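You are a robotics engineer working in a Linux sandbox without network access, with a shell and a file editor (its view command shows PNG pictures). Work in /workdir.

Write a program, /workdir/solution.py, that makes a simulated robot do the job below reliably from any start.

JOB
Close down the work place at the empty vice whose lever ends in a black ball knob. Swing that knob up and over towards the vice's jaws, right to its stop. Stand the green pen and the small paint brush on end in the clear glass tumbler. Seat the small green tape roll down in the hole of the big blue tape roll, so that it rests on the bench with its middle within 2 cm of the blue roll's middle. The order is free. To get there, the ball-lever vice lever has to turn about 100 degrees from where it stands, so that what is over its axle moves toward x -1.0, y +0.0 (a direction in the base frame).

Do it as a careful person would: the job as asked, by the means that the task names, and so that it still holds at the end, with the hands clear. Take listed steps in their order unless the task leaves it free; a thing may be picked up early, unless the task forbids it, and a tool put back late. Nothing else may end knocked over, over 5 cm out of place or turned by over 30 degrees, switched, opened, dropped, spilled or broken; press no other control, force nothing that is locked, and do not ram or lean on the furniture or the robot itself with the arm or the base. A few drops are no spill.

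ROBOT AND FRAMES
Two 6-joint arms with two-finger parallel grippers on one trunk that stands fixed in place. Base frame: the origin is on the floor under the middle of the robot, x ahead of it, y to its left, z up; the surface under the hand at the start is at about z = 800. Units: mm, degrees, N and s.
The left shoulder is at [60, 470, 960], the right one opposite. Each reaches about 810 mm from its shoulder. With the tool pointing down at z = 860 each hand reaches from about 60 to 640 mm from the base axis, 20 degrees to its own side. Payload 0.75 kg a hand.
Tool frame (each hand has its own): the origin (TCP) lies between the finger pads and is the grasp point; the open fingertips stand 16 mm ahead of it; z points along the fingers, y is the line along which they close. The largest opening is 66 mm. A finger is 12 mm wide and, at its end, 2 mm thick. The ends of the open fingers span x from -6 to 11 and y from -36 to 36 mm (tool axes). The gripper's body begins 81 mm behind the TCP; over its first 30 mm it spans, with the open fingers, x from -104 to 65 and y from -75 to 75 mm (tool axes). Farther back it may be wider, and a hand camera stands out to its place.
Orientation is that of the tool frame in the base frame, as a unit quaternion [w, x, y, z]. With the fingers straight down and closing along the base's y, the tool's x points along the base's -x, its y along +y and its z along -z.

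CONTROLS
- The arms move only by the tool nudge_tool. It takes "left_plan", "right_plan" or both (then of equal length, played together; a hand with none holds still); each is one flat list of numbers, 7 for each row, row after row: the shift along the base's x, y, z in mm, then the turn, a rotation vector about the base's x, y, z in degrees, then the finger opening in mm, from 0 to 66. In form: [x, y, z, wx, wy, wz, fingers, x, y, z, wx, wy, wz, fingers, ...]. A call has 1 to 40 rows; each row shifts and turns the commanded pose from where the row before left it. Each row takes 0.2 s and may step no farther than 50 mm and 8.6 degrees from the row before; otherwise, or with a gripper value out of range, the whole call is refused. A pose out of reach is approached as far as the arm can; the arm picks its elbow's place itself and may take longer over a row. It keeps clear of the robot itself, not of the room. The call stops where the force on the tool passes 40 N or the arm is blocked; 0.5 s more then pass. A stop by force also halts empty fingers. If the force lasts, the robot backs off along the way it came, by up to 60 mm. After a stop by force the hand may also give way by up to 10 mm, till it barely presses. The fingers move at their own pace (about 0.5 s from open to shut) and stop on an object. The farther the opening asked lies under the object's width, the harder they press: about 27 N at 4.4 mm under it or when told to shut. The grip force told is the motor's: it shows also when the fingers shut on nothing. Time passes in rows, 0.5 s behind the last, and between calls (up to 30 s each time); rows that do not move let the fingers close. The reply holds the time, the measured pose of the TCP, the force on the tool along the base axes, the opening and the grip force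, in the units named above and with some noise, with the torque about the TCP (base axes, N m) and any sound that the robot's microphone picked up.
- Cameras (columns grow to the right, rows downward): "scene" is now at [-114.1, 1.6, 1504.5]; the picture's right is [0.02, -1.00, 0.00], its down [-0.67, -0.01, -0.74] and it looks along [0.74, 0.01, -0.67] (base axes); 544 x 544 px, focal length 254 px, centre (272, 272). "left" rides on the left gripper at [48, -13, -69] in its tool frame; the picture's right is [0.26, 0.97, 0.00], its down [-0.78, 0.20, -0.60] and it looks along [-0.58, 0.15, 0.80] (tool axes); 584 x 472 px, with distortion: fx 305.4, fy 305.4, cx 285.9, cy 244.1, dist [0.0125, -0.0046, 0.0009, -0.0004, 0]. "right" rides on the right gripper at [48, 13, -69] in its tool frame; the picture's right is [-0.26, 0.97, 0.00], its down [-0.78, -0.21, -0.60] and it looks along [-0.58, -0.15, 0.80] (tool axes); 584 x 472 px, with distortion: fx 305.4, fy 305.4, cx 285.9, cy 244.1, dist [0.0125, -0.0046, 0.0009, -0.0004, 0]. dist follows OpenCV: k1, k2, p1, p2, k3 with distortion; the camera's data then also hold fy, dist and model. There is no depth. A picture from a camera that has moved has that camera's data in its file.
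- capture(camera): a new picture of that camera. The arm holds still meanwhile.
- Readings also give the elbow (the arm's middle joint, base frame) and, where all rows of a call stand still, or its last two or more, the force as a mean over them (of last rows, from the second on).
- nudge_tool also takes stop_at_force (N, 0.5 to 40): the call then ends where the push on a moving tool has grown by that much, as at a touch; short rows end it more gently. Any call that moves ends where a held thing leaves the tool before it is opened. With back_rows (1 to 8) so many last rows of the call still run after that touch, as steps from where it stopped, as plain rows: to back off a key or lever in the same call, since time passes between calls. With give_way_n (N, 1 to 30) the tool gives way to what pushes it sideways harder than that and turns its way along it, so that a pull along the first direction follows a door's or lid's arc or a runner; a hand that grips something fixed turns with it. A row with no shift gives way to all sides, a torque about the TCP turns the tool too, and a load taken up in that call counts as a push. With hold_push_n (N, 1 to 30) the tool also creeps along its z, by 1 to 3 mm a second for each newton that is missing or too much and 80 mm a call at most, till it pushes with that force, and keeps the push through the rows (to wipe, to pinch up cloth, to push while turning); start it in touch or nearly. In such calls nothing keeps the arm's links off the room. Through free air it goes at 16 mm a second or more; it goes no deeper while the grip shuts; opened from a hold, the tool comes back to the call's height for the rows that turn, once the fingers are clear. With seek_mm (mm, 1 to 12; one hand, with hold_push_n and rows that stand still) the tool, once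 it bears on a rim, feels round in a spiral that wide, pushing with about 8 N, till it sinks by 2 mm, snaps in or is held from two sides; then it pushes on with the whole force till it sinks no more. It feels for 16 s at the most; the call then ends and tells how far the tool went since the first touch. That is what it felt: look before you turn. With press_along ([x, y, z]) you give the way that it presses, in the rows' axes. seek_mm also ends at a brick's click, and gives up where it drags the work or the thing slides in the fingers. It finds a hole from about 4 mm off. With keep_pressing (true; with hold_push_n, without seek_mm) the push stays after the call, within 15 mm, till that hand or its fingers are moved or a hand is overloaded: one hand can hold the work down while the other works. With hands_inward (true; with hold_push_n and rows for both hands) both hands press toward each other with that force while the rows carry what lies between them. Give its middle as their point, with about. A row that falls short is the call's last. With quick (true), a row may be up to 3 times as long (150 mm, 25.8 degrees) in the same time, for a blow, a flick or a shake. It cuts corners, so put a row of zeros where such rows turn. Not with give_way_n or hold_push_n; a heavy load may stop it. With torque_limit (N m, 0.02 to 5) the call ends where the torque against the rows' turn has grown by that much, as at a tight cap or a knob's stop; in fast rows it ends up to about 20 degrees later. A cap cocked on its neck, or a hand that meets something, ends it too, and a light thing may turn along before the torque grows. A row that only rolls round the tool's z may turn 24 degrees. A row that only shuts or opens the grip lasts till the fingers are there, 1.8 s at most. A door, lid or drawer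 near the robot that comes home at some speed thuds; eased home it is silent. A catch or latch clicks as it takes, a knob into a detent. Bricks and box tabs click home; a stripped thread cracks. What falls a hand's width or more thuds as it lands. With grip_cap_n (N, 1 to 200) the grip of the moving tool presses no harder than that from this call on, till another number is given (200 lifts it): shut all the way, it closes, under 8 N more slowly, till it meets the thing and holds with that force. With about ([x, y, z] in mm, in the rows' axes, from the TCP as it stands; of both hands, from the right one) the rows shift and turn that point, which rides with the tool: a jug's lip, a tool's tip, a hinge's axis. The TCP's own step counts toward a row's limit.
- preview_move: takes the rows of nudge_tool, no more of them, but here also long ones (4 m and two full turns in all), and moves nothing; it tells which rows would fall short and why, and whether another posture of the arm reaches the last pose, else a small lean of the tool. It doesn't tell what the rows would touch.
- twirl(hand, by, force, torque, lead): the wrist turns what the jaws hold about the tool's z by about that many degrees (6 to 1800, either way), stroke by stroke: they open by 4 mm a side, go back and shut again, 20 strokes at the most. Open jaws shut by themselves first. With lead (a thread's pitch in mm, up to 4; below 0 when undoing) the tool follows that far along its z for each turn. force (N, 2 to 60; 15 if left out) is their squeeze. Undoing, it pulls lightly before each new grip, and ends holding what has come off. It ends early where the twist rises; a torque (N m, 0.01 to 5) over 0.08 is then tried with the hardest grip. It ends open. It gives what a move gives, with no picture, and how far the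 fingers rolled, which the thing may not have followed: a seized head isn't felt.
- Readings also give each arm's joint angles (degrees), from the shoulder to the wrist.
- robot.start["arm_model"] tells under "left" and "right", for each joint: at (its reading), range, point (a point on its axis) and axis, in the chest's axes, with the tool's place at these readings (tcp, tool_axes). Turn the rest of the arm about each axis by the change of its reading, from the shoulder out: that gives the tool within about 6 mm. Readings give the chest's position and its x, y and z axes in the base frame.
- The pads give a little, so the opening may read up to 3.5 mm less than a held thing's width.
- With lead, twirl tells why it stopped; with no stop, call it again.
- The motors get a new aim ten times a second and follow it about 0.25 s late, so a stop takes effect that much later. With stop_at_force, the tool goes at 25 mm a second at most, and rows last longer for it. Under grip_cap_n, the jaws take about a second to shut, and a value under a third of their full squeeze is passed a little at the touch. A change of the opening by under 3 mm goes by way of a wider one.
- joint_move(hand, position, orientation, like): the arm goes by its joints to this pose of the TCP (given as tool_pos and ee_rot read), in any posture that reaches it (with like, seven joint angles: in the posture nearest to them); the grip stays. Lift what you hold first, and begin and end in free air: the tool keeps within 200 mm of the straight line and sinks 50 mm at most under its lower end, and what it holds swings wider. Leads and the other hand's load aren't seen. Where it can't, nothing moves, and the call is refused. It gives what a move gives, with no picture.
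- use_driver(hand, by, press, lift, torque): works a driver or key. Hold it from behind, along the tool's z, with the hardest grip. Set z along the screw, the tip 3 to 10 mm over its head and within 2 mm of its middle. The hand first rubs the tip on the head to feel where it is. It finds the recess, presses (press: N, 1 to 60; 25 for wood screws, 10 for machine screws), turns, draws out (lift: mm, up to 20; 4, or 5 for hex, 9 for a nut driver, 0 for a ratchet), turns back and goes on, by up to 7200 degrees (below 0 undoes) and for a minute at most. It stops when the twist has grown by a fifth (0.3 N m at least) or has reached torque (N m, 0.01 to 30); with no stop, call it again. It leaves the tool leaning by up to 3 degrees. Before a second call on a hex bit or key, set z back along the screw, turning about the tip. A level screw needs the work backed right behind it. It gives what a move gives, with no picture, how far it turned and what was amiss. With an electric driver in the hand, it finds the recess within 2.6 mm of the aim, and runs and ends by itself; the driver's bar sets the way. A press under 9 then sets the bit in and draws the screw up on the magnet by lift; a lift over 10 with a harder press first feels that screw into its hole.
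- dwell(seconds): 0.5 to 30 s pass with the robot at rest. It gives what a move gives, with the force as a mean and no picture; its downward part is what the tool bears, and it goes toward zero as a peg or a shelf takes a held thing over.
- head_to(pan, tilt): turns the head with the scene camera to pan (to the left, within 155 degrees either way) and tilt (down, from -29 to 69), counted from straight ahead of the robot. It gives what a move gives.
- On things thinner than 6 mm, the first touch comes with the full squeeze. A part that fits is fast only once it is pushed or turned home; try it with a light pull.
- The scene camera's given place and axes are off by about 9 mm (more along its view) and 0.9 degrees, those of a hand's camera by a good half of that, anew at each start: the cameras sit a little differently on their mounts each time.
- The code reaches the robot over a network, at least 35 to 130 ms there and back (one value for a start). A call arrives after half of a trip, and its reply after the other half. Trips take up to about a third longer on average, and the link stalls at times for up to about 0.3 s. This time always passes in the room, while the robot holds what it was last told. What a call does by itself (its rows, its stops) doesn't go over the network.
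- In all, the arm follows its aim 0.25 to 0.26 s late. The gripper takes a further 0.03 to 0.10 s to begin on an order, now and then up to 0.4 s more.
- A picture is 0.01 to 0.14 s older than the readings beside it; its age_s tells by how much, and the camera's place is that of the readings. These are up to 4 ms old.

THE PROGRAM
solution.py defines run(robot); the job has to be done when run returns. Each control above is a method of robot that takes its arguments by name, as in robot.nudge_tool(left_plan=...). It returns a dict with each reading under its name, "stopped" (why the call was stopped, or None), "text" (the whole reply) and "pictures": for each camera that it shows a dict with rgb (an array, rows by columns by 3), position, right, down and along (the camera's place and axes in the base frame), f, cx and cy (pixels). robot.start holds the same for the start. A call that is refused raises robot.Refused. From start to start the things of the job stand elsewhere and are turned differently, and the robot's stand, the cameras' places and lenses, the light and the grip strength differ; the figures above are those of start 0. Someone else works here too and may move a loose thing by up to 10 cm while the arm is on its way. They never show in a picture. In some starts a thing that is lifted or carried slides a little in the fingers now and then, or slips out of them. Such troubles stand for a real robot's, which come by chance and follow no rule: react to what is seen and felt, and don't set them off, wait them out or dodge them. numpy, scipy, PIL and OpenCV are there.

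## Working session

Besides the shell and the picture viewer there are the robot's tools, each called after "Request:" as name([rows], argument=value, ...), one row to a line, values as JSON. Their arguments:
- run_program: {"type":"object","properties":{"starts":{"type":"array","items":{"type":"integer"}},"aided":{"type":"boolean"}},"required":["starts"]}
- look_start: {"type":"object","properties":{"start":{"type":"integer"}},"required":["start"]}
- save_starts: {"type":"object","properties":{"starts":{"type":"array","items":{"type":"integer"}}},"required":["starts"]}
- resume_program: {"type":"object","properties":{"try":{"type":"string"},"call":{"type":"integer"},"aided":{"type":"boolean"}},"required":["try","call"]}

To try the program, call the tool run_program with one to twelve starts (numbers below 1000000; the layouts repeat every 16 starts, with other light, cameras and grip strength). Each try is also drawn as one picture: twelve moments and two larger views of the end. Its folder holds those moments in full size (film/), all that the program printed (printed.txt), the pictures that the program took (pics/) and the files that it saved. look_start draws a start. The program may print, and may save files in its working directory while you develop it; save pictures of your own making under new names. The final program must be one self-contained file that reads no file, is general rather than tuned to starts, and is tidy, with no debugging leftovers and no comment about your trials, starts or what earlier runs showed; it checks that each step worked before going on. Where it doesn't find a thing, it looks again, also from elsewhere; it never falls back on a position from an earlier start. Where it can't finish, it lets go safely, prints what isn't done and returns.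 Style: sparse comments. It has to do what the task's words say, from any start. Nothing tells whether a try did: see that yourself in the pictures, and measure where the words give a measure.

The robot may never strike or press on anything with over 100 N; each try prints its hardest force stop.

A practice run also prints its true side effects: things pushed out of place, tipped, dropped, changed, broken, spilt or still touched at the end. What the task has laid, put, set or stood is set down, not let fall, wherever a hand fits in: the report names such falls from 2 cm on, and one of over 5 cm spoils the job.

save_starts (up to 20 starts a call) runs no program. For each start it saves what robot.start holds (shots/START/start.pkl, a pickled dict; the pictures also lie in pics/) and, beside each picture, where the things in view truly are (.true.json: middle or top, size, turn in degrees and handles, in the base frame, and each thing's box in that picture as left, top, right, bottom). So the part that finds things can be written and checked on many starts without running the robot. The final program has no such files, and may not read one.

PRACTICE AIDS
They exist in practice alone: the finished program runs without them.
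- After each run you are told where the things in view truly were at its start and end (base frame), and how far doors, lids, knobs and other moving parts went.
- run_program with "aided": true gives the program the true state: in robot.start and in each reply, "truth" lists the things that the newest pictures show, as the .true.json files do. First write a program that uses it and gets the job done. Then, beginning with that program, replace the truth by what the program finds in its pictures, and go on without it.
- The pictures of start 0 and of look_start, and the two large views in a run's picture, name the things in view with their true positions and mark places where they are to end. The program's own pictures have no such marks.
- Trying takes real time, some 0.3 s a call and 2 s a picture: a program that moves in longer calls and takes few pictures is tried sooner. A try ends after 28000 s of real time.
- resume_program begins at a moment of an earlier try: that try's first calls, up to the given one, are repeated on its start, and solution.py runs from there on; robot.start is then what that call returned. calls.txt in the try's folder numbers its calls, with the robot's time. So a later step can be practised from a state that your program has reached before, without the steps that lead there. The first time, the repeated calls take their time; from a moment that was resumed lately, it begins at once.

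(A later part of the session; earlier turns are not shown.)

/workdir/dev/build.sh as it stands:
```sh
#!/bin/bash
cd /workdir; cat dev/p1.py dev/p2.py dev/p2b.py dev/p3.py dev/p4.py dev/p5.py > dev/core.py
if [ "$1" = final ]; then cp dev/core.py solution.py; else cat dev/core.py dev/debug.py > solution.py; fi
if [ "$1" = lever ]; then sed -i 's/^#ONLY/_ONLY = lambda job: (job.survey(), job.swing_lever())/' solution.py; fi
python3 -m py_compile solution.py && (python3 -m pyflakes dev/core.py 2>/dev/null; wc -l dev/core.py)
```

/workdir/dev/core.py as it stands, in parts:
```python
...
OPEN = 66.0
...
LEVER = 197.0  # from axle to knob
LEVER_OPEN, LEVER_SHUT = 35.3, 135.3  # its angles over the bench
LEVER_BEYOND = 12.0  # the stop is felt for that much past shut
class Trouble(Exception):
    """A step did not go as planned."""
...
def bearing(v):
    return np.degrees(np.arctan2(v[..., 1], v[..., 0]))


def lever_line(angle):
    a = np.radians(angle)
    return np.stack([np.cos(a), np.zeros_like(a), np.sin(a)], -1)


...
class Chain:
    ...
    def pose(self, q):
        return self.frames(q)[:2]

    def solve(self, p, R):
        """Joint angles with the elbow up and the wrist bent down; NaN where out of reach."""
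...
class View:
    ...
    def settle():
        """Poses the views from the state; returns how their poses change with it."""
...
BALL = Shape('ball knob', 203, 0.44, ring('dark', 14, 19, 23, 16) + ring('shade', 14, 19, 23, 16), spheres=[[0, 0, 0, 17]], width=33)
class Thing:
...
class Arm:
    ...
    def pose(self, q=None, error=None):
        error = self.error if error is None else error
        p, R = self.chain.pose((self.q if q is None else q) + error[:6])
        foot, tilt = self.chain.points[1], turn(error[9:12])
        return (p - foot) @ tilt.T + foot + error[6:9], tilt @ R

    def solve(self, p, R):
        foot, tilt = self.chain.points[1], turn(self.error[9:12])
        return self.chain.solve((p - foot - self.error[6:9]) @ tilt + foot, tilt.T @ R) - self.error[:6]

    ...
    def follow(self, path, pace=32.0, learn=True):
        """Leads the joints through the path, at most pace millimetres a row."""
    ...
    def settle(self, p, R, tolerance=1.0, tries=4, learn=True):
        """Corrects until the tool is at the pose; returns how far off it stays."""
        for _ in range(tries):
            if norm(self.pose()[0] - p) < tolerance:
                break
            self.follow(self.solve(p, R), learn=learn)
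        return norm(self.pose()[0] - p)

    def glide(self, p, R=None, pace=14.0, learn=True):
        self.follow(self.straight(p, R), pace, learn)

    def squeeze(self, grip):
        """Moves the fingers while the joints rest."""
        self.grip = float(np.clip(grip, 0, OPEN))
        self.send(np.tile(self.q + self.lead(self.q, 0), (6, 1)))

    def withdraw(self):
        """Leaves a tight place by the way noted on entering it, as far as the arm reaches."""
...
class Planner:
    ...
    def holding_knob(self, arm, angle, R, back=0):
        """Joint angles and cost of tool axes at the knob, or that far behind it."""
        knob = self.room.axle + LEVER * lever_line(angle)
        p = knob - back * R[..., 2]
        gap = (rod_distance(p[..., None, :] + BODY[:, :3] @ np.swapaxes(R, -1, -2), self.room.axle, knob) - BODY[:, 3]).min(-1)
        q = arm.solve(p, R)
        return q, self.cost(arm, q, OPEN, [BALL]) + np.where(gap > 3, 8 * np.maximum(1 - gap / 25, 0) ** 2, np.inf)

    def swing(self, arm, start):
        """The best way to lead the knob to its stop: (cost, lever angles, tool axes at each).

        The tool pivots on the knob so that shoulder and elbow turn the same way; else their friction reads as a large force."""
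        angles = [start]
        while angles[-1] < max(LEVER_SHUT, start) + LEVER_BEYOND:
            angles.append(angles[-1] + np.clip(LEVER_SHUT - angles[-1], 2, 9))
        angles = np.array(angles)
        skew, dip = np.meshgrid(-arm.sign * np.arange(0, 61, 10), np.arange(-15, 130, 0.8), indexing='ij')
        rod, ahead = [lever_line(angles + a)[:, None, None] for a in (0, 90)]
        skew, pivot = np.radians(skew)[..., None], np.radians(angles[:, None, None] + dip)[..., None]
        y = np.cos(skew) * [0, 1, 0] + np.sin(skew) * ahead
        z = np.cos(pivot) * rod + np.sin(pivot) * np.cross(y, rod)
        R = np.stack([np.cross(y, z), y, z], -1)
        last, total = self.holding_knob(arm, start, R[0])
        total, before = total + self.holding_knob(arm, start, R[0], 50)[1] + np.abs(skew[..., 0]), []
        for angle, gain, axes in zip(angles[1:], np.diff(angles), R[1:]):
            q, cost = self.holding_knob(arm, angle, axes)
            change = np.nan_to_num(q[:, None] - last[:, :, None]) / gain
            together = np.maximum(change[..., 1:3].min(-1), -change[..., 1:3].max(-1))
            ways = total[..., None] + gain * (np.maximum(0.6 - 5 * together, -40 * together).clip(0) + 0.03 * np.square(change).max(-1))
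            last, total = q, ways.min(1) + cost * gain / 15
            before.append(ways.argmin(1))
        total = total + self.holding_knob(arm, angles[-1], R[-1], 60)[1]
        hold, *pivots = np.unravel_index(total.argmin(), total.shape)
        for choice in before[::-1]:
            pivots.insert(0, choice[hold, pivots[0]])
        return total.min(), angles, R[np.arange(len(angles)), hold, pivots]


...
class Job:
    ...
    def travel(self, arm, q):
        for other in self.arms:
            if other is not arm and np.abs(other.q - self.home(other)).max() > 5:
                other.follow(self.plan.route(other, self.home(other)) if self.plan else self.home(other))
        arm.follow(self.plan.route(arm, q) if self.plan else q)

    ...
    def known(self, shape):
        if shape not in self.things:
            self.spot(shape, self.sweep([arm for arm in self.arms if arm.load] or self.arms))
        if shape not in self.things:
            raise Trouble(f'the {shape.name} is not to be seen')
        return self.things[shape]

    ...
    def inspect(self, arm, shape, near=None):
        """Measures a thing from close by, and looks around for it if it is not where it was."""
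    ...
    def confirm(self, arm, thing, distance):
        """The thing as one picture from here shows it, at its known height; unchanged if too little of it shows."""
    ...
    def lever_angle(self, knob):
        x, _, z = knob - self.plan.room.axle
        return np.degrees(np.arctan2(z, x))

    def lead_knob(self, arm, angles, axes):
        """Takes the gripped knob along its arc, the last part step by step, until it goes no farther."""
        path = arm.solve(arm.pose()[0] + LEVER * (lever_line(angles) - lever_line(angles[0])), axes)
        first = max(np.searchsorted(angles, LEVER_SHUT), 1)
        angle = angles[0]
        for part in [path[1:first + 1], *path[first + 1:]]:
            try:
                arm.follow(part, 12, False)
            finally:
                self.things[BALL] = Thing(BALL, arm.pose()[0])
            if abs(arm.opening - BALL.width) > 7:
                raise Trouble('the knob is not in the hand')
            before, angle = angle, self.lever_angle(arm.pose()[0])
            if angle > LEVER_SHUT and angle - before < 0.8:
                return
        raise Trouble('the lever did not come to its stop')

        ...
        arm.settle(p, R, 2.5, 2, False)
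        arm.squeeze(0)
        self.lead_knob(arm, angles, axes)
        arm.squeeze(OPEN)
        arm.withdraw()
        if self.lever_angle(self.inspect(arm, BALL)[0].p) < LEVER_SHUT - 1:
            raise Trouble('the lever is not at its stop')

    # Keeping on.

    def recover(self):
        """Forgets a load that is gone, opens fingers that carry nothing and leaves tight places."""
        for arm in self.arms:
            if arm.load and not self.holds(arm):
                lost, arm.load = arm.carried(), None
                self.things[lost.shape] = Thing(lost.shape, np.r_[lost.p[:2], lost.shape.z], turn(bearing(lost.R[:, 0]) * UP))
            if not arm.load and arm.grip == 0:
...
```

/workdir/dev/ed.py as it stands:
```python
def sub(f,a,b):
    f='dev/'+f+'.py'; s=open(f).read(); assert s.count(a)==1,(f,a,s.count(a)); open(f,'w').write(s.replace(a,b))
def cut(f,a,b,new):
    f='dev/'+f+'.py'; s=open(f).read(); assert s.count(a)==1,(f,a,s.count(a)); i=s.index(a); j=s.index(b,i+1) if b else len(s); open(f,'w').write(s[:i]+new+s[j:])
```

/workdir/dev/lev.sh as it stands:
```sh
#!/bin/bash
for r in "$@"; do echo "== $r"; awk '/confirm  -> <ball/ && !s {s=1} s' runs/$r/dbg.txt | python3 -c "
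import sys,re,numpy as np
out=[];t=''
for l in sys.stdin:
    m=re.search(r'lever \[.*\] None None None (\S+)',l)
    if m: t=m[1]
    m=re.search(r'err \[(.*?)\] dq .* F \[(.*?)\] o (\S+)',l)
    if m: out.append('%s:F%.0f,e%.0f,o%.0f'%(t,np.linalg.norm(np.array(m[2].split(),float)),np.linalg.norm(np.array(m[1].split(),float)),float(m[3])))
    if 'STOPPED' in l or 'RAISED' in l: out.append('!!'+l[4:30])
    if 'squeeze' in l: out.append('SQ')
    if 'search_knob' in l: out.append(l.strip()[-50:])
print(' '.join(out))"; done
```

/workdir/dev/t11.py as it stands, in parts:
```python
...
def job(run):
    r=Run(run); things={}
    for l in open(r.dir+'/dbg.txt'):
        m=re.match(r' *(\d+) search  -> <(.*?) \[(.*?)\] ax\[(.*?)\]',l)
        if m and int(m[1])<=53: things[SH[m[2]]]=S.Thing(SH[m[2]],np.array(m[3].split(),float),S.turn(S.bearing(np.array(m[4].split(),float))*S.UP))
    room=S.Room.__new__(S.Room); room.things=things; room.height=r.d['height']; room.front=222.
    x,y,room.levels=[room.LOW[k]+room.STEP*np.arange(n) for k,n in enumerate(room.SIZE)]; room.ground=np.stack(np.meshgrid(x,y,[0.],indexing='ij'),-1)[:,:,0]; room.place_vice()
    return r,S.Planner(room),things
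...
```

Request:
run_program(starts=[4,10,6,9], aided=true)

```text
start 4: the program ran to its end; ended at 138 s after 68 calls; force stops 1, the hardest at 40 N; side effects: vice3 lever is still touched; picture: runs/020_start4/film.png
truly, at the start (base frame, mm): ball-lever vice lever middle [620.0, 113.0, 924.0], turned to 100.0 degrees (shut 0.0, open 100.0); green pen middle [443.0, -132.0, 804.0], turned 45.0 degrees; tumbler middle [312.0, -7.0, 846.0], turned 59.0 degrees; paint brush middle [263.0, -316.0, 806.0], turned -90.0 degrees; insulating tape middle [261.0, 397.0, 809.0], turned 166.0 degrees; slotted stator middle [391.0, -610.0, 908.0], turned -117.0 degrees; ball-lever vice jaw middle [433.0, 113.0, 879.0], slid to -12.0 (shut -14.0, open 2.0); slotted stator middle [395.0, -610.0, 836.0], turned -170.0 degrees; insulation slip middle [394.0, 165.0, 800.0], turned 170.0 degrees; masking tape middle [425.0, 253.0, 812.0], turned -180.0 degrees; wound stator middle [522.0, 409.0, 935.0], turned 91.0 degrees; wound stator middle [478.0, 408.0, 898.0], turned -179.0 degrees; wound stator middle [566.0, 408.0, 972.0], turned -90.0 degrees; wound stator middle [434.0, 409.0, 861.0], turned 179.0 degrees; wound stator middle [390.0, 408.0, 824.0], turned -89.0 degrees; wound stator middle [566.0, 407.0, 898.0], turned 90.0 degrees
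truly, at the end (base frame, mm): ball-lever vice lever middle [560.0, 113.0, 947.0], turned to 33.9 degrees (shut 0.0, open 100.0); green pen middle [443.0, -132.0, 804.0], turned 45.0 degrees; tumbler middle [312.0, -7.0, 846.0], turned 59.0 degrees; paint brush middle [263.0, -316.0, 806.0], turned -90.0 degrees; insulating tape middle [261.0, 397.0, 809.0], turned 166.0 degrees; ball-lever vice jaw middle [425.0, 113.0, 879.0], slid to -4.1 (shut -14.0, open 2.0); slotted stator middle [391.0, -610.0, 908.0], turned -117.0 degrees; insulation slip middle [509.0, -36.0, 800.0], turned 160.0 degrees; insulation slip middle [394.0, 165.0, 800.0], turned 170.0 degrees; wound stator middle [566.0, 408.0, 972.0], turned -90.0 degrees; masking tape middle [425.0, 253.0, 812.0], turned -180.0 degrees; wound stator middle [522.0, 409.0, 935.0], turned 91.0 degrees; wound stator middle [610.0, 408.0, 935.0], turned 91.0 degrees; wound stator middle [566.0, 407.0, 898.0], turned 90.0 degrees; wound stator middle [478.0, 408.0, 898.0], turned -179.0 degrees; wound stator middle [654.0, 408.0, 898.0], turned 179.0 degrees
truly, parts that move: ball-lever vice lever turns from 0 (shut) to 100 (open) degrees: 100 at the start, 33.8 to 100 on the way, 33.9 at the end; ball-lever vice jaw slides from -14 (shut) to 2 (open) mm: -12 at the start, -12 to -4.1 on the way, -4.1 at the end; spray trigger turns from 0 (shut) to 20 (open) degrees: -0 at the start, -0 to -0 on the way, -0 at the end
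Traceback (most recent call last):
  File "solution.py", line 763, in follow
    self.send(np.vstack([aims, aims[-1]]))
    ~~~~~~~~~^^^^^^^^^^^^^^^^^^^^^^^^^^^^^
  File "solution.py", line 749, in send
    self.command('nudge_tool', **{self.side + '_plan': chunk.ravel().tolist()})
    ~~~~~~~~~~~~^^^^^^^^^^^^^^^^^^^^^^^^^^^^^^^^^^^^^^^^^^^^^^^^^^^^^^^^^^^^^^^
  File "solution.py", line 726, in command
    raise Trouble(f"the {self.side} arm stopped: {self.reply['stopped']}")
<run_path>.Trouble: the left arm stopped: stopped in row 10 (left hand): the force on the tool passed its limit at 40 N (the readings are from after the stop); the commanded pose is now the measured one

start 10: the program ran to its end; ended at 141 s after 69 calls; force stops 1, the hardest at 40 N; side effects: vice3 lever is still touched; picture: runs/020_start10/film.png
truly, at the start (base frame, mm): ball-lever vice lever middle [620.0, -87.0, 924.0], turned to 100.0 degrees (shut 0.0, open 100.0); green pen middle [416.0, -280.0, 804.0], turned 133.0 degrees; tumbler middle [306.0, -276.0, 846.0], turned -8.0 degrees; paint brush middle [305.0, -470.0, 806.0], turned 170.0 degrees; insulating tape middle [242.0, 296.0, 809.0], turned -101.0 degrees; bare core middle [512.0, 536.0, 908.0], turned -167.0 degrees; bare core middle [524.0, 439.0, 908.0], turned -104.0 degrees; ball-lever vice jaw middle [432.0, -87.0, 879.0], slid to -12.0 (shut -14.0, open 2.0); wound stator middle [514.0, 300.0, 935.0], turned 179.0 degrees; wound stator middle [471.0, 300.0, 898.0], turned -88.0 degrees; wound stator middle [558.0, 300.0, 972.0], turned -92.0 degrees; bare core middle [512.0, 537.0, 877.0], turned -110.0 degrees; bare core middle [522.0, 437.0, 877.0], turned -170.0 degrees; wound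 stator middle [427.0, 299.0, 861.0], turned -91.0 degrees; wound stator middle [602.0, 299.0, 1009.0], turned -178.0 degrees; slot tamper middle [388.0, 519.0, 802.0], turned -90.0 degrees
truly, at the end (base frame, mm): ball-lever vice lever middle [528.0, -87.0, 929.0], turned to -2.2 degrees (shut 0.0, open 100.0); green pen middle [416.0, -280.0, 804.0], turned 133.0 degrees; tumbler middle [306.0, -276.0, 846.0], turned -8.0 degrees; paint brush middle [305.0, -470.0, 806.0], turned 170.0 degrees; insulating tape middle [242.0, 296.0, 809.0], turned -101.0 degrees; ball-lever vice jaw middle [420.0, -87.0, 879.0], slid to 0.3 (shut -14.0, open 2.0); insulation slip middle [394.0, -35.0, 800.0], turned 170.0 degrees; masking tape middle [400.0, 54.0, 812.0], turned 180.0 degrees; insulation slip middle [509.0, -236.0, 800.0], turned 160.0 degrees; wound stator middle [522.0, 208.0, 935.0], turned 91.0 degrees; wound stator middle [478.0, 208.0, 898.0], turned -179.0 degrees; wound stator middle [566.0, 208.0, 972.0], turned -90.0 degrees; wound stator middle [434.0, 209.0, 861.0], turned 179.0 degrees; wound stator middle [566.0, 207.0, 898.0], turned 89.0 degrees; wound stator middle [522.0, 208.0, 861.0], turned 178.0 degrees; insulation slip middle [543.0, -339.0, 800.0], turned -160.0 degrees
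truly, parts that move: ball-lever vice lever turns from 0 (shut) to 100 (open) degrees: 100 at the start, -2.2 to 100 on the way, -2.2 at the end; ball-lever vice jaw slides from -14 (shut) to 2 (open) mm: -12 at the start, -12 to 0.3 on the way, 0.3 at the end; spray trigger turns from 0 (shut) to 20 (open) degrees: -0 at the start, -0 to -0 on the way, -0 at the end; red-grip vice lever turns from 0 (shut) to 100 (open) degrees: -0.8 at the start, -0.8 to -0.8 on the way, -0.8 at the end
Traceback (most recent call last):
  File "solution.py", line 763, in follow
    self.send(np.vstack([aims, aims[-1]]))
    ~~~~~~~~~^^^^^^^^^^^^^^^^^^^^^^^^^^^^^
  File "solution.py", line 749, in send
    self.command('nudge_tool', **{self.side + '_plan': chunk.ravel().tolist()})
    ~~~~~~~~~~~~^^^^^^^^^^^^^^^^^^^^^^^^^^^^^^^^^^^^^^^^^^^^^^^^^^^^^^^^^^^^^^^
  File "solution.py", line 726, in command
    raise Trouble(f"the {self.side} arm stopped: {self.reply['stopped']}")
<run_path>.Trouble: the right arm stopped: stopped in row 5 (right hand): the force on the tool passed its limit at 40 N (the readings are from after the stop); the commanded pose is now the measured one

start 6: the program ran to its end; ended at 139 s after 67 calls; force stops 1, the hardest at 40 N; side effects: vice3 lever is still touched; picture: runs/020_start6/film.png
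truly, at the start (base frame, mm): ball-lever vice lever middle [620.0, 113.0, 924.0], turned to 100.0 degrees (shut 0.0, open 100.0); green pen middle [456.0, -143.0, 804.0], turned -69.0 degrees; tumbler middle [294.0, -15.0, 846.0], turned 39.0 degrees; paint brush middle [296.0, -332.0, 806.0], turned -66.0 degrees; insulating tape middle [249.0, 363.0, 809.0], turned -179.0 degrees; slotted stator middle [391.0, -610.0, 908.0], turned -117.0 degrees; ball-lever vice jaw middle [433.0, 113.0, 879.0], slid to -12.0 (shut -14.0, open 2.0); masking tape middle [343.0, 250.0, 812.0], turned -180.0 degrees; insulation slip middle [394.0, 165.0, 800.0], turned 170.0 degrees; slotted stator middle [395.0, -610.0, 836.0], turned -170.0 degrees; wound stator middle [522.0, 409.0, 935.0], turned 91.0 degrees; wound stator middle [478.0, 408.0, 898.0], turned -179.0 degrees; wound stator middle [566.0, 408.0, 972.0], turned -90.0 degrees; wound stator middle [434.0, 409.0, 861.0], turned 179.0 degrees; wound stator middle [390.0, 408.0, 824.0], turned -89.0 degrees; wound stator middle [522.0, 409.0, 861.0], turned 178.0 degrees
truly, at the end (base frame, mm): ball-lever vice lever middle [567.0, 113.0, 948.0], turned to 41.2 degrees (shut 0.0, open 100.0); green pen middle [456.0, -143.0, 804.0], turned -69.0 degrees; tumbler middle [294.0, -15.0, 846.0], turned 39.0 degrees; paint brush middle [296.0, -332.0, 806.0], turned -66.0 degrees; insulating tape middle [249.0, 363.0, 809.0], turned -179.0 degrees; ball-lever vice jaw middle [425.0, 113.0, 879.0], slid to -4.9 (shut -14.0, open 2.0); spray trigger middle [788.0, -50.0, 972.0], turned to -0.0 degrees (shut 0.0, open 20.0); slotted stator middle [391.0, -610.0, 908.0], turned -117.0 degrees; wound stator middle [566.0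, 408.0, 972.0], turned -90.0 degrees; insulation slip middle [509.0, -36.0, 800.0], turned 160.0 degrees; wound stator middle [522.0, 409.0, 935.0], turned 91.0 degrees; wound stator middle [610.0, 408.0, 935.0], turned 91.0 degrees; wound stator middle [566.0, 407.0, 898.0], turned 90.0 degrees; wound stator middle [478.0, 408.0, 898.0], turned -179.0 degrees; wound stator middle [654.0, 408.0, 898.0], turned 179.0 degrees; spray bottle middle [812.0, -50.0, 909.0], turned 180.0 degrees
truly, parts that move: ball-lever vice lever turns from 0 (shut) to 100 (open) degrees: 100 at the start, 41.2 to 100 on the way, 41.2 at the end; ball-lever vice jaw slides from -14 (shut) to 2 (open) mm: -12 at the start, -12 to -4.9 on the way, -4.9 at the end; spray trigger turns from 0 (shut) to 20 (open) degrees: -0 at the start, -0 to -0 on the way, -0 at the end
Traceback (most recent call last):
  File "solution.py", line 763, in follow
    self.send(np.vstack([aims, aims[-1]]))
    ~~~~~~~~~^^^^^^^^^^^^^^^^^^^^^^^^^^^^^
  File "solution.py", line 749, in send
    self.command('nudge_tool', **{self.side + '_plan': chunk.ravel().tolist()})
    ~~~~~~~~~~~~^^^^^^^^^^^^^^^^^^^^^^^^^^^^^^^^^^^^^^^^^^^^^^^^^^^^^^^^^^^^^^^
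  File "solution.py", line 726, in command
    raise Trouble(f"the {self.side} arm stopped: {self.reply['stopped']}")
<run_path>.Trouble: the left arm stopped: stopped in row 6 (left hand): the force on the tool passed its limit at 40 N (the readings are from after the stop); the commanded pose is now the measured one

start 9: the program ran to its end; ended at 162 s after 81 calls; force stops 0; side effects: none; picture: runs/020_start9/film.png
truly, at the start (base frame, mm): ball-lever vice lever middle [620.0, 213.0, 924.0], turned to 100.0 degrees (shut 0.0, open 100.0); green pen middle [351.0, -97.0, 804.0], turned 11.0 degrees; tumbler middle [412.0, 28.0, 846.0], turned 86.0 degrees; paint brush middle [388.0, -240.0, 806.0], turned -61.0 degrees; insulating tape middle [259.0, 446.0, 809.0], turned 97.0 degrees; slotted stator middle [391.0, -510.0, 908.0], turned -117.0 degrees; ball-lever vice jaw middle [433.0, 213.0, 879.0], slid to -12.0 (shut -14.0, open 2.0); slotted stator middle [395.0, -510.0, 836.0], turned -170.0 degrees; insulation slip middle [394.0, 265.0, 800.0], turned 170.0 degrees; masking tape middle [406.0, 349.0, 812.0], turned -180.0 degrees; wound stator middle [478.0, 508.0, 898.0], turned -179.0 degrees; wound stator middle [522.0, 509.0, 935.0], turned 91.0 degrees; wound stator middle [434.0, 509.0, 861.0], turned 179.0 degrees; wound stator middle [566.0, 508.0, 972.0], turned -90.0 degrees
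truly, at the end (base frame, mm): ball-lever vice lever middle [526.0, 213.0, 925.0], turned to -6.0 degrees (shut 0.0, open 100.0); green pen middle [351.0, -97.0, 804.0], turned 11.0 degrees; tumbler middle [412.0, 28.0, 846.0], turned 86.0 degrees; paint brush middle [388.0, -240.0, 806.0], turned -61.0 degrees; insulating tape middle [259.0, 446.0, 809.0], turned 97.0 degrees; ball-lever vice jaw middle [420.0, 213.0, 879.0], slid to 0.7 (shut -14.0, open 2.0); wound stator middle [566.0, 508.0, 972.0], turned -90.0 degrees; wound stator middle [522.0, 509.0, 935.0], turned 91.0 degrees; slotted stator middle [391.0, -510.0, 908.0], turned -117.0 degrees; wound stator middle [478.0, 508.0, 898.0], turned -179.0 degrees; masking tape middle [406.0, 349.0, 812.0], turned -180.0 degrees; wound stator middle [610.0, 508.0, 935.0], turned 91.0 degrees; wound stator middle [566.0, 507.0, 898.0], turned 90.0 degrees; insulation slip middle [394.0, 265.0, 800.0], turned 170.0 degrees; wound stator middle [434.0, 509.0, 861.0], turned 179.0 degrees; wound stator middle [522.0, 509.0, 861.0], turned 178.0 degrees
truly, parts that move: ball-lever vice lever turns from 0 (shut) to 100 (open) degrees: 100 at the start, -6 to 100 on the way, -6 at the end; ball-lever vice jaw slides from -14 (shut) to 2 (open) mm: -12 at the start, -12 to 0.7 on the way, 0.7 at the end; spray trigger turns from 0 (shut) to 20 (open) degrees: -0 at the start, -0 to -0 on the way, -0 at the end; red-grip vice lever turns from 0 (shut) to 100 (open) degrees: -0.8 at the start, -0.8 to -0.8 on the way, -0.8 at the end
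```

```bash
cd /workdir && dev/lev.sh $(cd runs; ls -d 020_*)
```

```text
== 020_start10
:F24,e5,o66 :F19,e4,o66 :F12,e4,o66 SQ -0.4:F15,e11,o32 !!STOPPED stopped in row 5 ( -2.2:F21,e10,o32 !!swing_lever RAISED Trouble
== 020_start4
:F27,e4,o66 :F23,e3,o66 :F25,e1,o66 SQ !!STOPPED stopped in row 10  33.8:F19,e114,o31 !!swing_lever RAISED Trouble
== 020_start6
:F22,e1,o66 SQ !!STOPPED stopped in row 6 ( 41.2:F22,e142,o31 !!swing_lever RAISED Trouble
== 020_start9
:F22,e4,o66 :F20,e3,o66 :F15,e2,o66 SQ 1.2:F12,e8,o32 0.1:F27,e9,o32 -1.8:F28,e9,o32 -4.4:F15,e8,o32 -6.0:F18,e9,o32 -6.0:F25,e13,o32 SQ -6.0:F26,e2,o66 -6.0:F7,e2,o66 -6.0:F23,e2,o66 -6.0:F25,e1,o66 knob [ 414.8  210.1 1012.4] ax[100   0   0] s0.71>
```

```bash
cd /workdir && export OMP_NUM_THREADS=1; python3 - <<'E'
import sys; sys.path.insert(0,'dev')
from ed import *
cut('p4','    def swing(self, arm, start):','        skew, dip =','''    def swing(self, arm, angles):
        """The tool's axes for leading the knob through these angles.

        Where the arm is stretched, shoulder and elbow must turn the same way, or their friction reads as a large force."""
''')
sub('p4','''self.holding_knob(arm, start, R[0])''','''self.holding_knob(arm, angles[0], R[0])''')
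sub('p4','''self.holding_knob(arm, start, R[0], 50)''','''self.holding_knob(arm, angles[0], R[0], 50)''')
cut('p4','            ways = total[..., None]','            before.append','''            stretch = np.clip((75 - np.nan_to_num(q[..., 2])) / 30, 0, None) ** 2
            against = np.maximum(0.8 - 5 * together, 0) * stretch[:, None]
            ways = total[..., None] + gain * (against + 0.03 * np.square(change).max(-1))
            last, total = q, ways.min(1) + gain * (cost / 15 + stretch / 4)
''')
sub('p4','''        hold, *pivots =''','''        if not np.isfinite(total.min()):
            raise Trouble('no way to reach the knob')
        hold, *pivots =''')
sub('p4','return total.min(), angles, R[np.arange(len(angles)), hold, pivots]','return R[np.arange(len(angles)), hold, pivots]')
sub('p1','LEVER_OPEN, LEVER_SHUT = 35.3, 135.3  # its angles over the bench','LEVER_OPEN, LEVER_REGRIP, LEVER_SHUT = 35.3, 63.0, 135.3  # its angles over the bench')
cut('p5','    def lead_knob(self, arm, angles, axes):','    # Keeping on.','''    def lead_knob(self, arm, path):
        """Takes the gripped knob along; returns the lever's angle."""
        try:
            arm.follow(path, 12, False)
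        finally:
            self.things[BALL] = Thing(BALL, arm.pose()[0])
        if abs(arm.opening - BALL.width) > 7:
            raise Trouble('the knob is not in the hand')
        return self.lever_angle(arm.pose()[0])

    def stroke(self, arm, knob, end, beyond=0):
        """Grips the knob and leads it to an angle, then on in small steps until it goes no farther. Returns it as seen afterwards."""
        start = self.lever_angle(knob.p)
        swing = np.linspace(start, max(end, start + 1), int(max(end - start, 0) / 9.5) + 2)
        angles = np.r_[swing, swing[-1] + np.arange(2, beyond + 1, 2)]
        axes = self.plan.swing(arm, angles)
        R = axes[0]
        self.travel(arm, arm.solve(knob.p - 50 * R[:, 2], R))
        arm.settle(knob.p - 50 * R[:, 2], R, 3, 1, False)
        p = self.confirm(arm, knob, 135).p
        self.handled[BALL], arm.way_out = arm, (0, 60)
        arm.glide(p, R, learn=False)
        arm.settle(p, R, 2.5, 2, False)
        arm.squeeze(0)
        path = arm.solve(arm.pose()[0] + LEVER * (lever_line(angles) - lever_line(start)), axes)
        angle = self.lead_knob(arm, path[1:len(swing)])
        for q in path[len(swing):]:
            before, angle = angle, self.lead_knob(arm, q)
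            if angle > end and angle - before < 0.8:
                break
        else:
            if beyond:
                raise Trouble('the lever did not come to its stop')
        arm.squeeze(OPEN)
        arm.withdraw()
        return self.inspect(arm, BALL)[0]

    def swing_lever(self):
        arm = self.arms[0 if self.known(BALL).p[1] > 0 else 1]
        arm.grip = OPEN
        knob, _ = self.inspect(arm, BALL)
        if self.lever_angle(knob.p) < LEVER_REGRIP - 9:
            knob = self.stroke(arm, knob, LEVER_REGRIP)
        knob = self.stroke(arm, knob, LEVER_SHUT, LEVER_BEYOND)
        if self.lever_angle(knob.p) < LEVER_SHUT - 1:
            raise Trouble('the lever is not at its stop')

''')
E
dev/build.sh lever; cat > dev/t12.py <<'E'
from t11 import *
for s in sys.argv[1:]:
  r,plan,things=job(s); arm=r.arms['left' if things[S.BALL].p[1]>0 else 'right']
  for an in (np.linspace(35.3,63,4),np.r_[np.linspace(62,135.3,9),137.3+np.arange(0,11,2)]):
    t=time.time(); ax=plan.swing(arm,an)
    q=arm.solve(plan.room.axle+197*S.lever_line(np.array(an)),ax)
    print(s,arm.side,'%.1fs'%(time.time()-t),'y0',ax[0][:,1])
    for nm,v in [('ang',an),('q2',q[:,1]),('q3',q[:,2]),('q4',q[:,3]),('q5',q[:,4]),('down',np.degrees(np.arcsin(-ax[:,2,2]))),('yaw',S.bearing(ax[:,:,2]))]: print('%5s'%nm,' '.join('%5.1f'%x for x in v))
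E
python3 dev/t12.py 014_start0 014_start9 014_start10
```

```text
1364 dev/core.py
014_start0 left 0.2s y0 [ 0.44  0.64 -0.63]
  ang  35.3  44.5  53.8  63.0
   q2  56.1  52.4  49.0  45.8
   q3  43.0  41.5  40.0  38.3
   q4  96.0  68.7  55.4  44.0
   q5  18.5  29.9  39.9  49.4
 down   7.3  13.3  19.5  27.0
  yaw -40.4 -48.7 -54.2 -57.6
014_start0 left 1.1s y0 [ 0.15  0.98 -0.08]
  ang  62.0  71.2  80.3  89.5  98.7 107.8 117.0 126.1 135.3 137.3 139.3 141.3 143.3 145.3 147.3
   q2  40.2  34.7  29.1  24.4  20.5  17.5  15.5  14.5  14.5  14.7  14.9  15.1  15.4  15.7  16.0
   q3  61.6  70.4  76.2  81.7  86.7  91.0  94.8  98.0 100.6 100.9 101.2 101.5 101.7 101.9 102.1
   q4 -96.4 -105.3 -98.7 -94.3 -90.4 -87.0 -84.1 -81.7 -79.5 -78.6 -77.7 -76.8 -75.9 -75.1 -74.3
   q5  32.2  35.1  35.8  37.8  40.5  43.9  47.5  51.2  54.6  55.3  55.9  56.5  57.0  57.5  58.0
 down   7.0   4.7   8.1  10.6  13.1  15.6  18.1  20.5  22.9  23.6  24.4  25.2  25.9  26.7  27.5
  yaw  -9.4  -9.7 -10.1 -10.0  -9.5  -8.7  -7.5  -5.9  -4.1  -3.6  -3.1  -2.6  -2.1  -1.6  -1.0
014_start9 left 0.3s y0 [ 0.44  0.64 -0.63]
  ang  35.3  44.5  53.8  63.0
   q2  45.4  40.6  35.6  30.1
   q3  63.3  69.1  73.5  78.6
   q4 103.5 107.4 101.8  97.1
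   q5  28.1  32.1  35.2  36.9
 down   7.9   5.3   6.0   7.6
  yaw -40.9 -43.3 -47.0 -49.6
014_start9 left 1.2s y0 [0. 1. 0.]
  ang  62.0  71.2  80.3  89.5  98.7 107.8 117.0 126.1 135.3 137.3 139.3 141.3 143.3 145.3 147.3
   q2  29.5  24.3  19.5  15.0  11.0   7.7   5.0   3.0   1.8   1.6   1.5   1.4   1.4   1.4   1.5
   q3  70.5  75.2  79.2  83.4  87.7  91.5  95.3  99.0 102.7 103.6 104.4 105.2 106.0 106.8 107.5
   q4 -70.6 -66.5 -61.7 -57.9 -55.0 -51.3 -48.1 -45.2 -42.4 -41.9 -41.4 -40.9 -40.4 -39.9 -39.4
   q5  33.4  35.9  38.9  41.9  44.8  47.8  50.2  51.8  52.5  52.5  52.5  52.4  52.2  52.0  51.8
 down  21.8  24.2  27.4  30.6  33.8  37.8  41.8  45.8  49.8  50.6  51.4  52.2  53.0  53.8  54.6
  yaw   0.0   0.0   0.0   0.0  -0.0  -0.0  -0.0  -0.0   0.0   0.0   0.0   0.0   0.0   0.0   0.0
014_start10 right 0.2s y0 [-0.5   0.5   0.71]
  ang  35.3  44.5  53.8  63.0
   q2  57.2  54.0  50.6  47.5
   q3  44.1  42.5  41.0  38.4
   q4 114.4  91.9  76.9  62.5
   q5  22.4  31.2  39.5  48.1
 down   1.6   6.3  12.4  20.8
  yaw  46.7  55.5  61.9  66.4
014_start10 right 1.1s y0 [-0.15  0.98  0.08]
  ang  62.0  71.2  80.3  89.5  98.7 107.8 117.0 126.1 135.3 137.3 139.3 141.3 143.3 145.3 147.3
   q2  39.3  34.0  28.5  23.8  20.0  17.1  15.2  14.3  14.4  14.6  14.7  15.0  15.3  15.6  16.0
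   q3  63.0  71.5  77.2  82.6  87.3  91.5  95.2  98.2 100.7 101.0 101.3 101.5 101.7 101.9 102.1
   q4 -94.6 -102.7 -96.2 -91.8 -87.7 -84.2 -81.3 -78.7 -76.4 -75.5 -74.6 -73.7 -72.8 -71.9 -71.1
   q5  28.2  31.2  31.9  33.9  36.6  40.0  43.7  47.4  50.8  51.5  52.1  52.7  53.2  53.7  54.2
 down   6.2   3.9   7.3   9.8  12.3  14.8  17.3  19.7  22.1  22.8  23.6  24.4  25.2  25.9  26.7
  yaw   9.4   9.7  10.1  10.0   9.6   8.7   7.5   6.0   4.2   3.7   3.2   2.7   2.2   1.7   1.2
```

```bash
cd /workdir && export OMP_NUM_THREADS=1; python3 - <<'E'
import sys; sys.path.insert(0,'dev')
from ed import *
cut('p4','            stretch = np.clip((75','            before.append','''            against = np.maximum(0.8 - 5 * together, 0) * (angle <= LEVER_REGRIP)
            ways = total[..., None] + gain * (against + 0.03 * np.square(change).max(-1))
            last, total = q, ways.min(1) + gain * (cost / 15 + (40 / np.nan_to_num(q[..., 2], nan=1)) ** 2)
''')
sub('p4','''        Where the arm is stretched, shoulder and elbow must turn the same way, or their friction reads as a large force."""''','''        While the arm is stretched, shoulder and elbow must turn the same way, or their friction reads as a large force."""''')
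E
dev/build.sh lever; python3 dev/t12.py 014_start0 014_start9 014_start10 | grep "start\|q2\|q3\|yaw" | cut -c1-90
```

```text
1363 dev/core.py
014_start0 left 0.3s y0 [ 0.44  0.64 -0.63]
   q2  56.1  52.4  49.0  45.8
   q3  43.0  41.5  40.0  38.3
  yaw -40.4 -48.7 -54.2 -57.6
014_start0 left 1.2s y0 [ 0.15  0.98 -0.08]
   q2  40.0  34.4  29.2  24.7  20.8  17.9  15.9  14.9  15.0  15.2  15.3  15.6  15.8  16.2 
   q3  60.8  69.4  76.6  83.0  88.4  93.6  97.5 100.7 103.2 103.5 103.8 104.0 104.3 104.5 
  yaw  -9.6  -9.9 -10.1 -10.0  -9.6  -8.9  -7.9  -6.4  -4.7  -4.3  -3.8  -3.4  -2.9  -2.4 
014_start9 left 0.3s y0 [ 0.44  0.64 -0.63]
   q2  45.5  42.1  38.6  35.2
   q3  62.1  60.5  58.7  56.4
  yaw -42.0 -49.2 -54.6 -58.3
014_start9 left 1.5s y0 [0. 1. 0.]
   q2  29.2  24.0  19.0  14.3  10.2   6.7   4.0   2.2   1.3   1.2   1.1   1.1   1.1   1.2 
   q3  75.7  82.9  89.3  95.1 100.9 106.1 111.1 115.7 119.7 120.3 121.0 121.6 122.2 122.8 
  yaw   0.0   0.0   0.0   0.0  -0.0  -0.0  -0.0  -0.0  -0.0  -0.0  -0.0  -0.0  -0.0  -0.0 
014_start10 right 0.3s y0 [-0.44  0.64  0.63]
   q2  54.1  50.3  46.9  43.8
   q3  46.3  44.9  43.4  41.5
  yaw  40.4  48.7  54.2  57.6
014_start10 right 1.1s y0 [-0.15  0.98  0.08]
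   q2  39.2  33.9  28.7  24.2  20.6  17.6  15.6  14.7  14.9  15.1  15.3  15.5  15.8  16.1 
   q3  62.7  71.2  77.9  84.1  89.8  94.1  97.8 100.9 103.3 103.6 103.8 104.1 104.3 104.4 
  yaw   9.4   9.7  10.0  10.0   9.7   9.0   7.9   6.5   4.8   4.4   4.0   3.5   3.0   2.5 
```

```bash
cd /workdir && export OMP_NUM_THREADS=1; sed -i 's/(40 \/ np.nan_to_num(q\[..., 2\], nan=1)) \*\* 2/(50 \/ np.nan_to_num(q[..., 2], nan=1)) ** 3/' dev/p4.py; sed -i 's/(job.survey(), job.swing_lever())/(job.survey(), job.attempt(job.swing_lever), job.clear_hands())/' dev/build.sh; dev/build.sh lever; python3 dev/t12.py 014_start0 014_start10 | grep "start\|q2\|q3\|yaw" | cut -c1-90
```

```text
1363 dev/core.py
014_start0 left 0.2s y0 [ 0.44  0.64 -0.63]
   q2  55.7  51.5  48.0  44.5
   q3  45.9  44.6  42.8  41.6
  yaw -37.9 -47.4 -53.4 -56.9
014_start0 left 1.1s y0 [ 0.15  0.98 -0.08]
   q2  40.1  34.6  29.4  24.8  20.9  17.9  15.9  14.9  15.0  15.2  15.3  15.6  15.8  16.2 
   q3  61.2  70.1  77.3  83.3  88.8  93.6  97.5 100.7 103.2 103.5 103.8 104.0 104.3 104.5 
  yaw  -9.5  -9.8 -10.0 -10.0  -9.6  -8.9  -7.9  -6.4  -4.7  -4.3  -3.8  -3.4  -2.9  -2.4 
014_start10 right 0.2s y0 [-0.5   0.5   0.71]
   q2  56.7  52.9  49.3  45.7
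   q3  47.8  46.3  44.8  43.1
  yaw  42.7  53.6  60.7  65.3
014_start10 right 1.1s y0 [-0.15  0.98  0.08]
   q2  39.3  34.0  29.0  24.5  20.7  17.7  15.7  14.8  15.0  15.2  15.4  15.6  15.9  16.2 
   q3  63.0  71.5  78.6  84.8  90.1  94.5  98.2 101.3 103.7 104.0 104.2 104.5 104.7 104.8 
  yaw   9.4   9.7  10.0  10.0   9.7   9.0   8.0   6.6   5.0   4.5   4.1   3.6   3.1   2.7 
```

Request:
run_program(starts=[4,10,6,9], aided=true)

```text
start 4: the program ran to its end; ended at 184 s after 96 calls; force stops 0; side effects: none; picture: runs/021_start4/film.png
truly, at the start (base frame, mm): ball-lever vice lever middle [620.0, 113.0, 924.0], turned to 100.0 degrees (shut 0.0, open 100.0); green pen middle [443.0, -132.0, 804.0], turned 45.0 degrees; tumbler middle [312.0, -7.0, 846.0], turned 59.0 degrees; paint brush middle [263.0, -316.0, 806.0], turned -90.0 degrees; insulating tape middle [261.0, 397.0, 809.0], turned 166.0 degrees; slotted stator middle [391.0, -610.0, 908.0], turned -117.0 degrees; ball-lever vice jaw middle [433.0, 113.0, 879.0], slid to -12.0 (shut -14.0, open 2.0); slotted stator middle [395.0, -610.0, 836.0], turned -170.0 degrees; insulation slip middle [394.0, 165.0, 800.0], turned 170.0 degrees; masking tape middle [425.0, 253.0, 812.0], turned -180.0 degrees; wound stator middle [522.0, 409.0, 935.0], turned 91.0 degrees; wound stator middle [478.0, 408.0, 898.0], turned -179.0 degrees; wound stator middle [566.0, 408.0, 972.0], turned -90.0 degrees; wound stator middle [434.0, 409.0, 861.0], turned 179.0 degrees; wound stator middle [390.0, 408.0, 824.0], turned -89.0 degrees; wound stator middle [566.0, 407.0, 898.0], turned 90.0 degrees
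truly, at the end (base frame, mm): ball-lever vice lever middle [526.0, 113.0, 925.0], turned to -6.0 degrees (shut 0.0, open 100.0); green pen middle [443.0, -132.0, 804.0], turned 45.0 degrees; tumbler middle [312.0, -7.0, 846.0], turned 59.0 degrees; paint brush middle [263.0, -316.0, 806.0], turned -90.0 degrees; insulating tape middle [261.0, 397.0, 809.0], turned 166.0 degrees; slotted stator middle [391.0, -610.0, 908.0], turned -117.0 degrees; wound stator middle [471.0, 500.0, 898.0], turned -88.0 degrees; wound stator middle [427.0, 499.0, 861.0], turned -91.0 degrees; wound stator middle [514.0, 500.0, 935.0], turned 179.0 degrees; wound stator middle [478.0, 408.0, 898.0], turned -179.0 degrees; wound stator middle [434.0, 409.0, 861.0], turned 179.0 degrees; wound stator middle [522.0, 409.0, 935.0], turned 91.0 degrees; wound stator middle [383.0, 500.0, 824.0], turned -90.0 degrees; wound stator middle [558.0, 500.0, 972.0], turned -92.0 degrees; wound stator middle [390.0, 408.0, 824.0], turned -89.0 degrees; wound stator middle [566.0, 408.0, 972.0], turned -90.0 degrees
truly, parts that move: ball-lever vice lever turns from 0 (shut) to 100 (open) degrees: 100 at the start, -6 to 100 on the way, -6 at the end; ball-lever vice jaw slides from -14 (shut) to 2 (open) mm: -12 at the start, -12 to 0.7 on the way, 0.7 at the end; spray trigger turns from 0 (shut) to 20 (open) degrees: -0 at the start, -0 to -0 on the way, -0 at the end

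start 10: the program ran to its end; ended at 184 s after 96 calls; force stops 0; side effects: none; picture: runs/021_start10/film.png
truly, at the start (base frame, mm): ball-lever vice lever middle [620.0, -87.0, 924.0], turned to 100.0 degrees (shut 0.0, open 100.0); green pen middle [416.0, -280.0, 804.0], turned 133.0 degrees; tumbler middle [306.0, -276.0, 846.0], turned -8.0 degrees; paint brush middle [305.0, -470.0, 806.0], turned 170.0 degrees; insulating tape middle [242.0, 296.0, 809.0], turned -101.0 degrees; bare core middle [512.0, 536.0, 908.0], turned -167.0 degrees; bare core middle [524.0, 439.0, 908.0], turned -104.0 degrees; ball-lever vice jaw middle [432.0, -87.0, 879.0], slid to -12.0 (shut -14.0, open 2.0); wound stator middle [514.0, 300.0, 935.0], turned 179.0 degrees; wound stator middle [471.0, 300.0, 898.0], turned -88.0 degrees; wound stator middle [558.0, 300.0, 972.0], turned -92.0 degrees; bare core middle [512.0, 537.0, 877.0], turned -110.0 degrees; bare core middle [522.0, 437.0, 877.0], turned -170.0 degrees; wound stator middle [427.0, 299.0, 861.0], turned -91.0 degrees; wound stator middle [602.0, 299.0, 1009.0], turned -178.0 degrees; slot tamper middle [388.0, 519.0, 802.0], turned -90.0 degrees
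truly, at the end (base frame, mm): ball-lever vice lever middle [526.0, -87.0, 925.0], turned to -6.0 degrees (shut 0.0, open 100.0); green pen middle [416.0, -280.0, 804.0], turned 133.0 degrees; tumbler middle [306.0, -276.0, 846.0], turned -8.0 degrees; paint brush middle [305.0, -470.0, 806.0], turned 170.0 degrees; insulating tape middle [242.0, 296.0, 809.0], turned -101.0 degrees; bare core middle [512.0, 536.0, 908.0], turned -167.0 degrees; bare core middle [524.0, 439.0, 908.0], turned -104.0 degrees; slot tamper middle [388.0, 519.0, 802.0], turned -90.0 degrees; wound stator middle [471.0, 300.0, 898.0], turned -88.0 degrees; bare core middle [512.0, 537.0, 877.0], turned -110.0 degrees; wound stator middle [514.0, 300.0, 935.0], turned 179.0 degrees; wound stator middle [427.0, 299.0, 861.0], turned -91.0 degrees; bare core middle [522.0, 437.0, 877.0], turned -170.0 degrees; wound stator middle [558.0, 300.0, 972.0], turned -92.0 degrees; wound stator middle [383.0, 299.0, 824.0], turned -90.0 degrees; insulation slip middle [411.0, 386.0, 800.0], turned -155.0 degrees
truly, parts that move: ball-lever vice lever turns from 0 (shut) to 100 (open) degrees: 100 at the start, -6 to 100 on the way, -6 at the end; ball-lever vice jaw slides from -14 (shut) to 2 (open) mm: -12 at the start, -12 to 0.7 on the way, 0.7 at the end; spray trigger turns from 0 (shut) to 20 (open) degrees: -0 at the start, -0 to -0 on the way, -0 at the end; red-grip vice lever turns from 0 (shut) to 100 (open) degrees: -0.8 at the start, -0.8 to -0.8 on the way, -0.8 at the end

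start 6: the program ran to its end; ended at 188 s after 95 calls; force stops 0; side effects: none; picture: runs/021_start6/film.png
truly, at the start (base frame, mm): ball-lever vice lever middle [620.0, 113.0, 924.0], turned to 100.0 degrees (shut 0.0, open 100.0); green pen middle [456.0, -143.0, 804.0], turned -69.0 degrees; tumbler middle [294.0, -15.0, 846.0], turned 39.0 degrees; paint brush middle [296.0, -332.0, 806.0], turned -66.0 degrees; insulating tape middle [249.0, 363.0, 809.0], turned -179.0 degrees; slotted stator middle [391.0, -610.0, 908.0], turned -117.0 degrees; ball-lever vice jaw middle [433.0, 113.0, 879.0], slid to -12.0 (shut -14.0, open 2.0); masking tape middle [343.0, 250.0, 812.0], turned -180.0 degrees; insulation slip middle [394.0, 165.0, 800.0], turned 170.0 degrees; slotted stator middle [395.0, -610.0, 836.0], turned -170.0 degrees; wound stator middle [522.0, 409.0, 935.0], turned 91.0 degrees; wound stator middle [478.0, 408.0, 898.0], turned -179.0 degrees; wound stator middle [566.0, 408.0, 972.0], turned -90.0 degrees; wound stator middle [434.0, 409.0, 861.0], turned 179.0 degrees; wound stator middle [390.0, 408.0, 824.0], turned -89.0 degrees; wound stator middle [522.0, 409.0, 861.0], turned 178.0 degrees
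truly, at the end (base frame, mm): ball-lever vice lever middle [526.0, 113.0, 925.0], turned to -6.0 degrees (shut 0.0, open 100.0); green pen middle [456.0, -143.0, 804.0], turned -69.0 degrees; tumbler middle [294.0, -15.0, 846.0], turned 39.0 degrees; paint brush middle [296.0, -332.0, 806.0], turned -66.0 degrees; insulating tape middle [249.0, 363.0, 809.0], turned -179.0 degrees; slotted stator middle [391.0, -610.0, 908.0], turned -117.0 degrees; wound stator middle [471.0, 500.0, 898.0], turned -88.0 degrees; wound stator middle [514.0, 500.0, 935.0], turned 179.0 degrees; wound stator middle [427.0, 499.0, 861.0], turned -91.0 degrees; wound stator middle [478.0, 408.0, 898.0], turned -179.0 degrees; wound stator middle [434.0, 409.0, 861.0], turned 179.0 degrees; wound stator middle [522.0, 409.0, 935.0], turned 91.0 degrees; wound stator middle [558.0, 500.0, 972.0], turned -92.0 degrees; wound stator middle [383.0, 500.0, 824.0], turned -90.0 degrees; wound stator middle [390.0, 408.0, 824.0], turned -89.0 degrees; wound stator middle [566.0, 408.0, 972.0], turned -90.0 degrees
truly, parts that move: ball-lever vice lever turns from 0 (shut) to 100 (open) degrees: 100 at the start, -6 to 100 on the way, -6 at the end; ball-lever vice jaw slides from -14 (shut) to 2 (open) mm: -12 at the start, -12 to 0.7 on the way, 0.7 at the end; spray trigger turns from 0 (shut) to 20 (open) degrees: -0 at the start, -0 to -0 on the way, -0 at the end

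start 9: the program ran to its end; ended at 204 s after 110 calls; force stops 1, the hardest at 40 N; side effects: none; picture: runs/021_start9/film.png
truly, at the start (base frame, mm): ball-lever vice lever middle [620.0, 213.0, 924.0], turned to 100.0 degrees (shut 0.0, open 100.0); green pen middle [351.0, -97.0, 804.0], turned 11.0 degrees; tumbler middle [412.0, 28.0, 846.0], turned 86.0 degrees; paint brush middle [388.0, -240.0, 806.0], turned -61.0 degrees; insulating tape middle [259.0, 446.0, 809.0], turned 97.0 degrees; slotted stator middle [391.0, -510.0, 908.0], turned -117.0 degrees; ball-lever vice jaw middle [433.0, 213.0, 879.0], slid to -12.0 (shut -14.0, open 2.0); slotted stator middle [395.0, -510.0, 836.0], turned -170.0 degrees; insulation slip middle [394.0, 265.0, 800.0], turned 170.0 degrees; masking tape middle [406.0, 349.0, 812.0], turned -180.0 degrees; wound stator middle [478.0, 508.0, 898.0], turned -179.0 degrees; wound stator middle [522.0, 509.0, 935.0], turned 91.0 degrees; wound stator middle [434.0, 509.0, 861.0], turned 179.0 degrees; wound stator middle [566.0, 508.0, 972.0], turned -90.0 degrees
truly, at the end (base frame, mm): ball-lever vice lever middle [526.0, 213.0, 925.0], turned to -6.0 degrees (shut 0.0, open 100.0); green pen middle [351.0, -97.0, 804.0], turned 11.0 degrees; tumbler middle [412.0, 28.0, 846.0], turned 86.0 degrees; paint brush middle [388.0, -240.0, 806.0], turned -61.0 degrees; insulating tape middle [259.0, 446.0, 809.0], turned 97.0 degrees; slotted stator middle [391.0, -510.0, 908.0], turned -117.0 degrees; wound stator middle [478.0, 508.0, 898.0], turned -179.0 degrees; wound stator middle [434.0, 509.0, 861.0], turned 179.0 degrees; wound stator middle [522.0, 509.0, 935.0], turned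 91.0 degrees; slotted stator middle [395.0, -510.0, 836.0], turned -170.0 degrees; wound stator middle [471.0, 600.0, 898.0], turned -88.0 degrees; wound stator middle [390.0, 508.0, 824.0], turned -89.0 degrees; wound stator middle [566.0, 508.0, 972.0], turned -90.0 degrees; wound stator middle [514.0, 600.0, 935.0], turned 179.0 degrees; wound stator middle [427.0, 599.0, 861.0], turned -91.0 degrees; wound stator middle [558.0, 600.0, 972.0], turned -92.0 degrees
truly, parts that move: ball-lever vice lever turns from 0 (shut) to 100 (open) degrees: 100 at the start, -6 to 100 on the way, -6 at the end; ball-lever vice jaw slides from -14 (shut) to 2 (open) mm: -12 at the start, -12 to 0.7 on the way, 0.7 at the end; spray trigger turns from 0 (shut) to 20 (open) degrees: -0 at the start, -0 to -0 on the way, -0 at the end; red-grip vice lever turns from 0 (shut) to 100 (open) degrees: -0.8 at the start, -0.8 to -0.8 on the way, -0.8 at the end
the left arm stopped: stopped in row 4 (left hand): the force on the tool passed its limit at 40 N (the readings are from after the stop); the commanded pose is now the measured one
```

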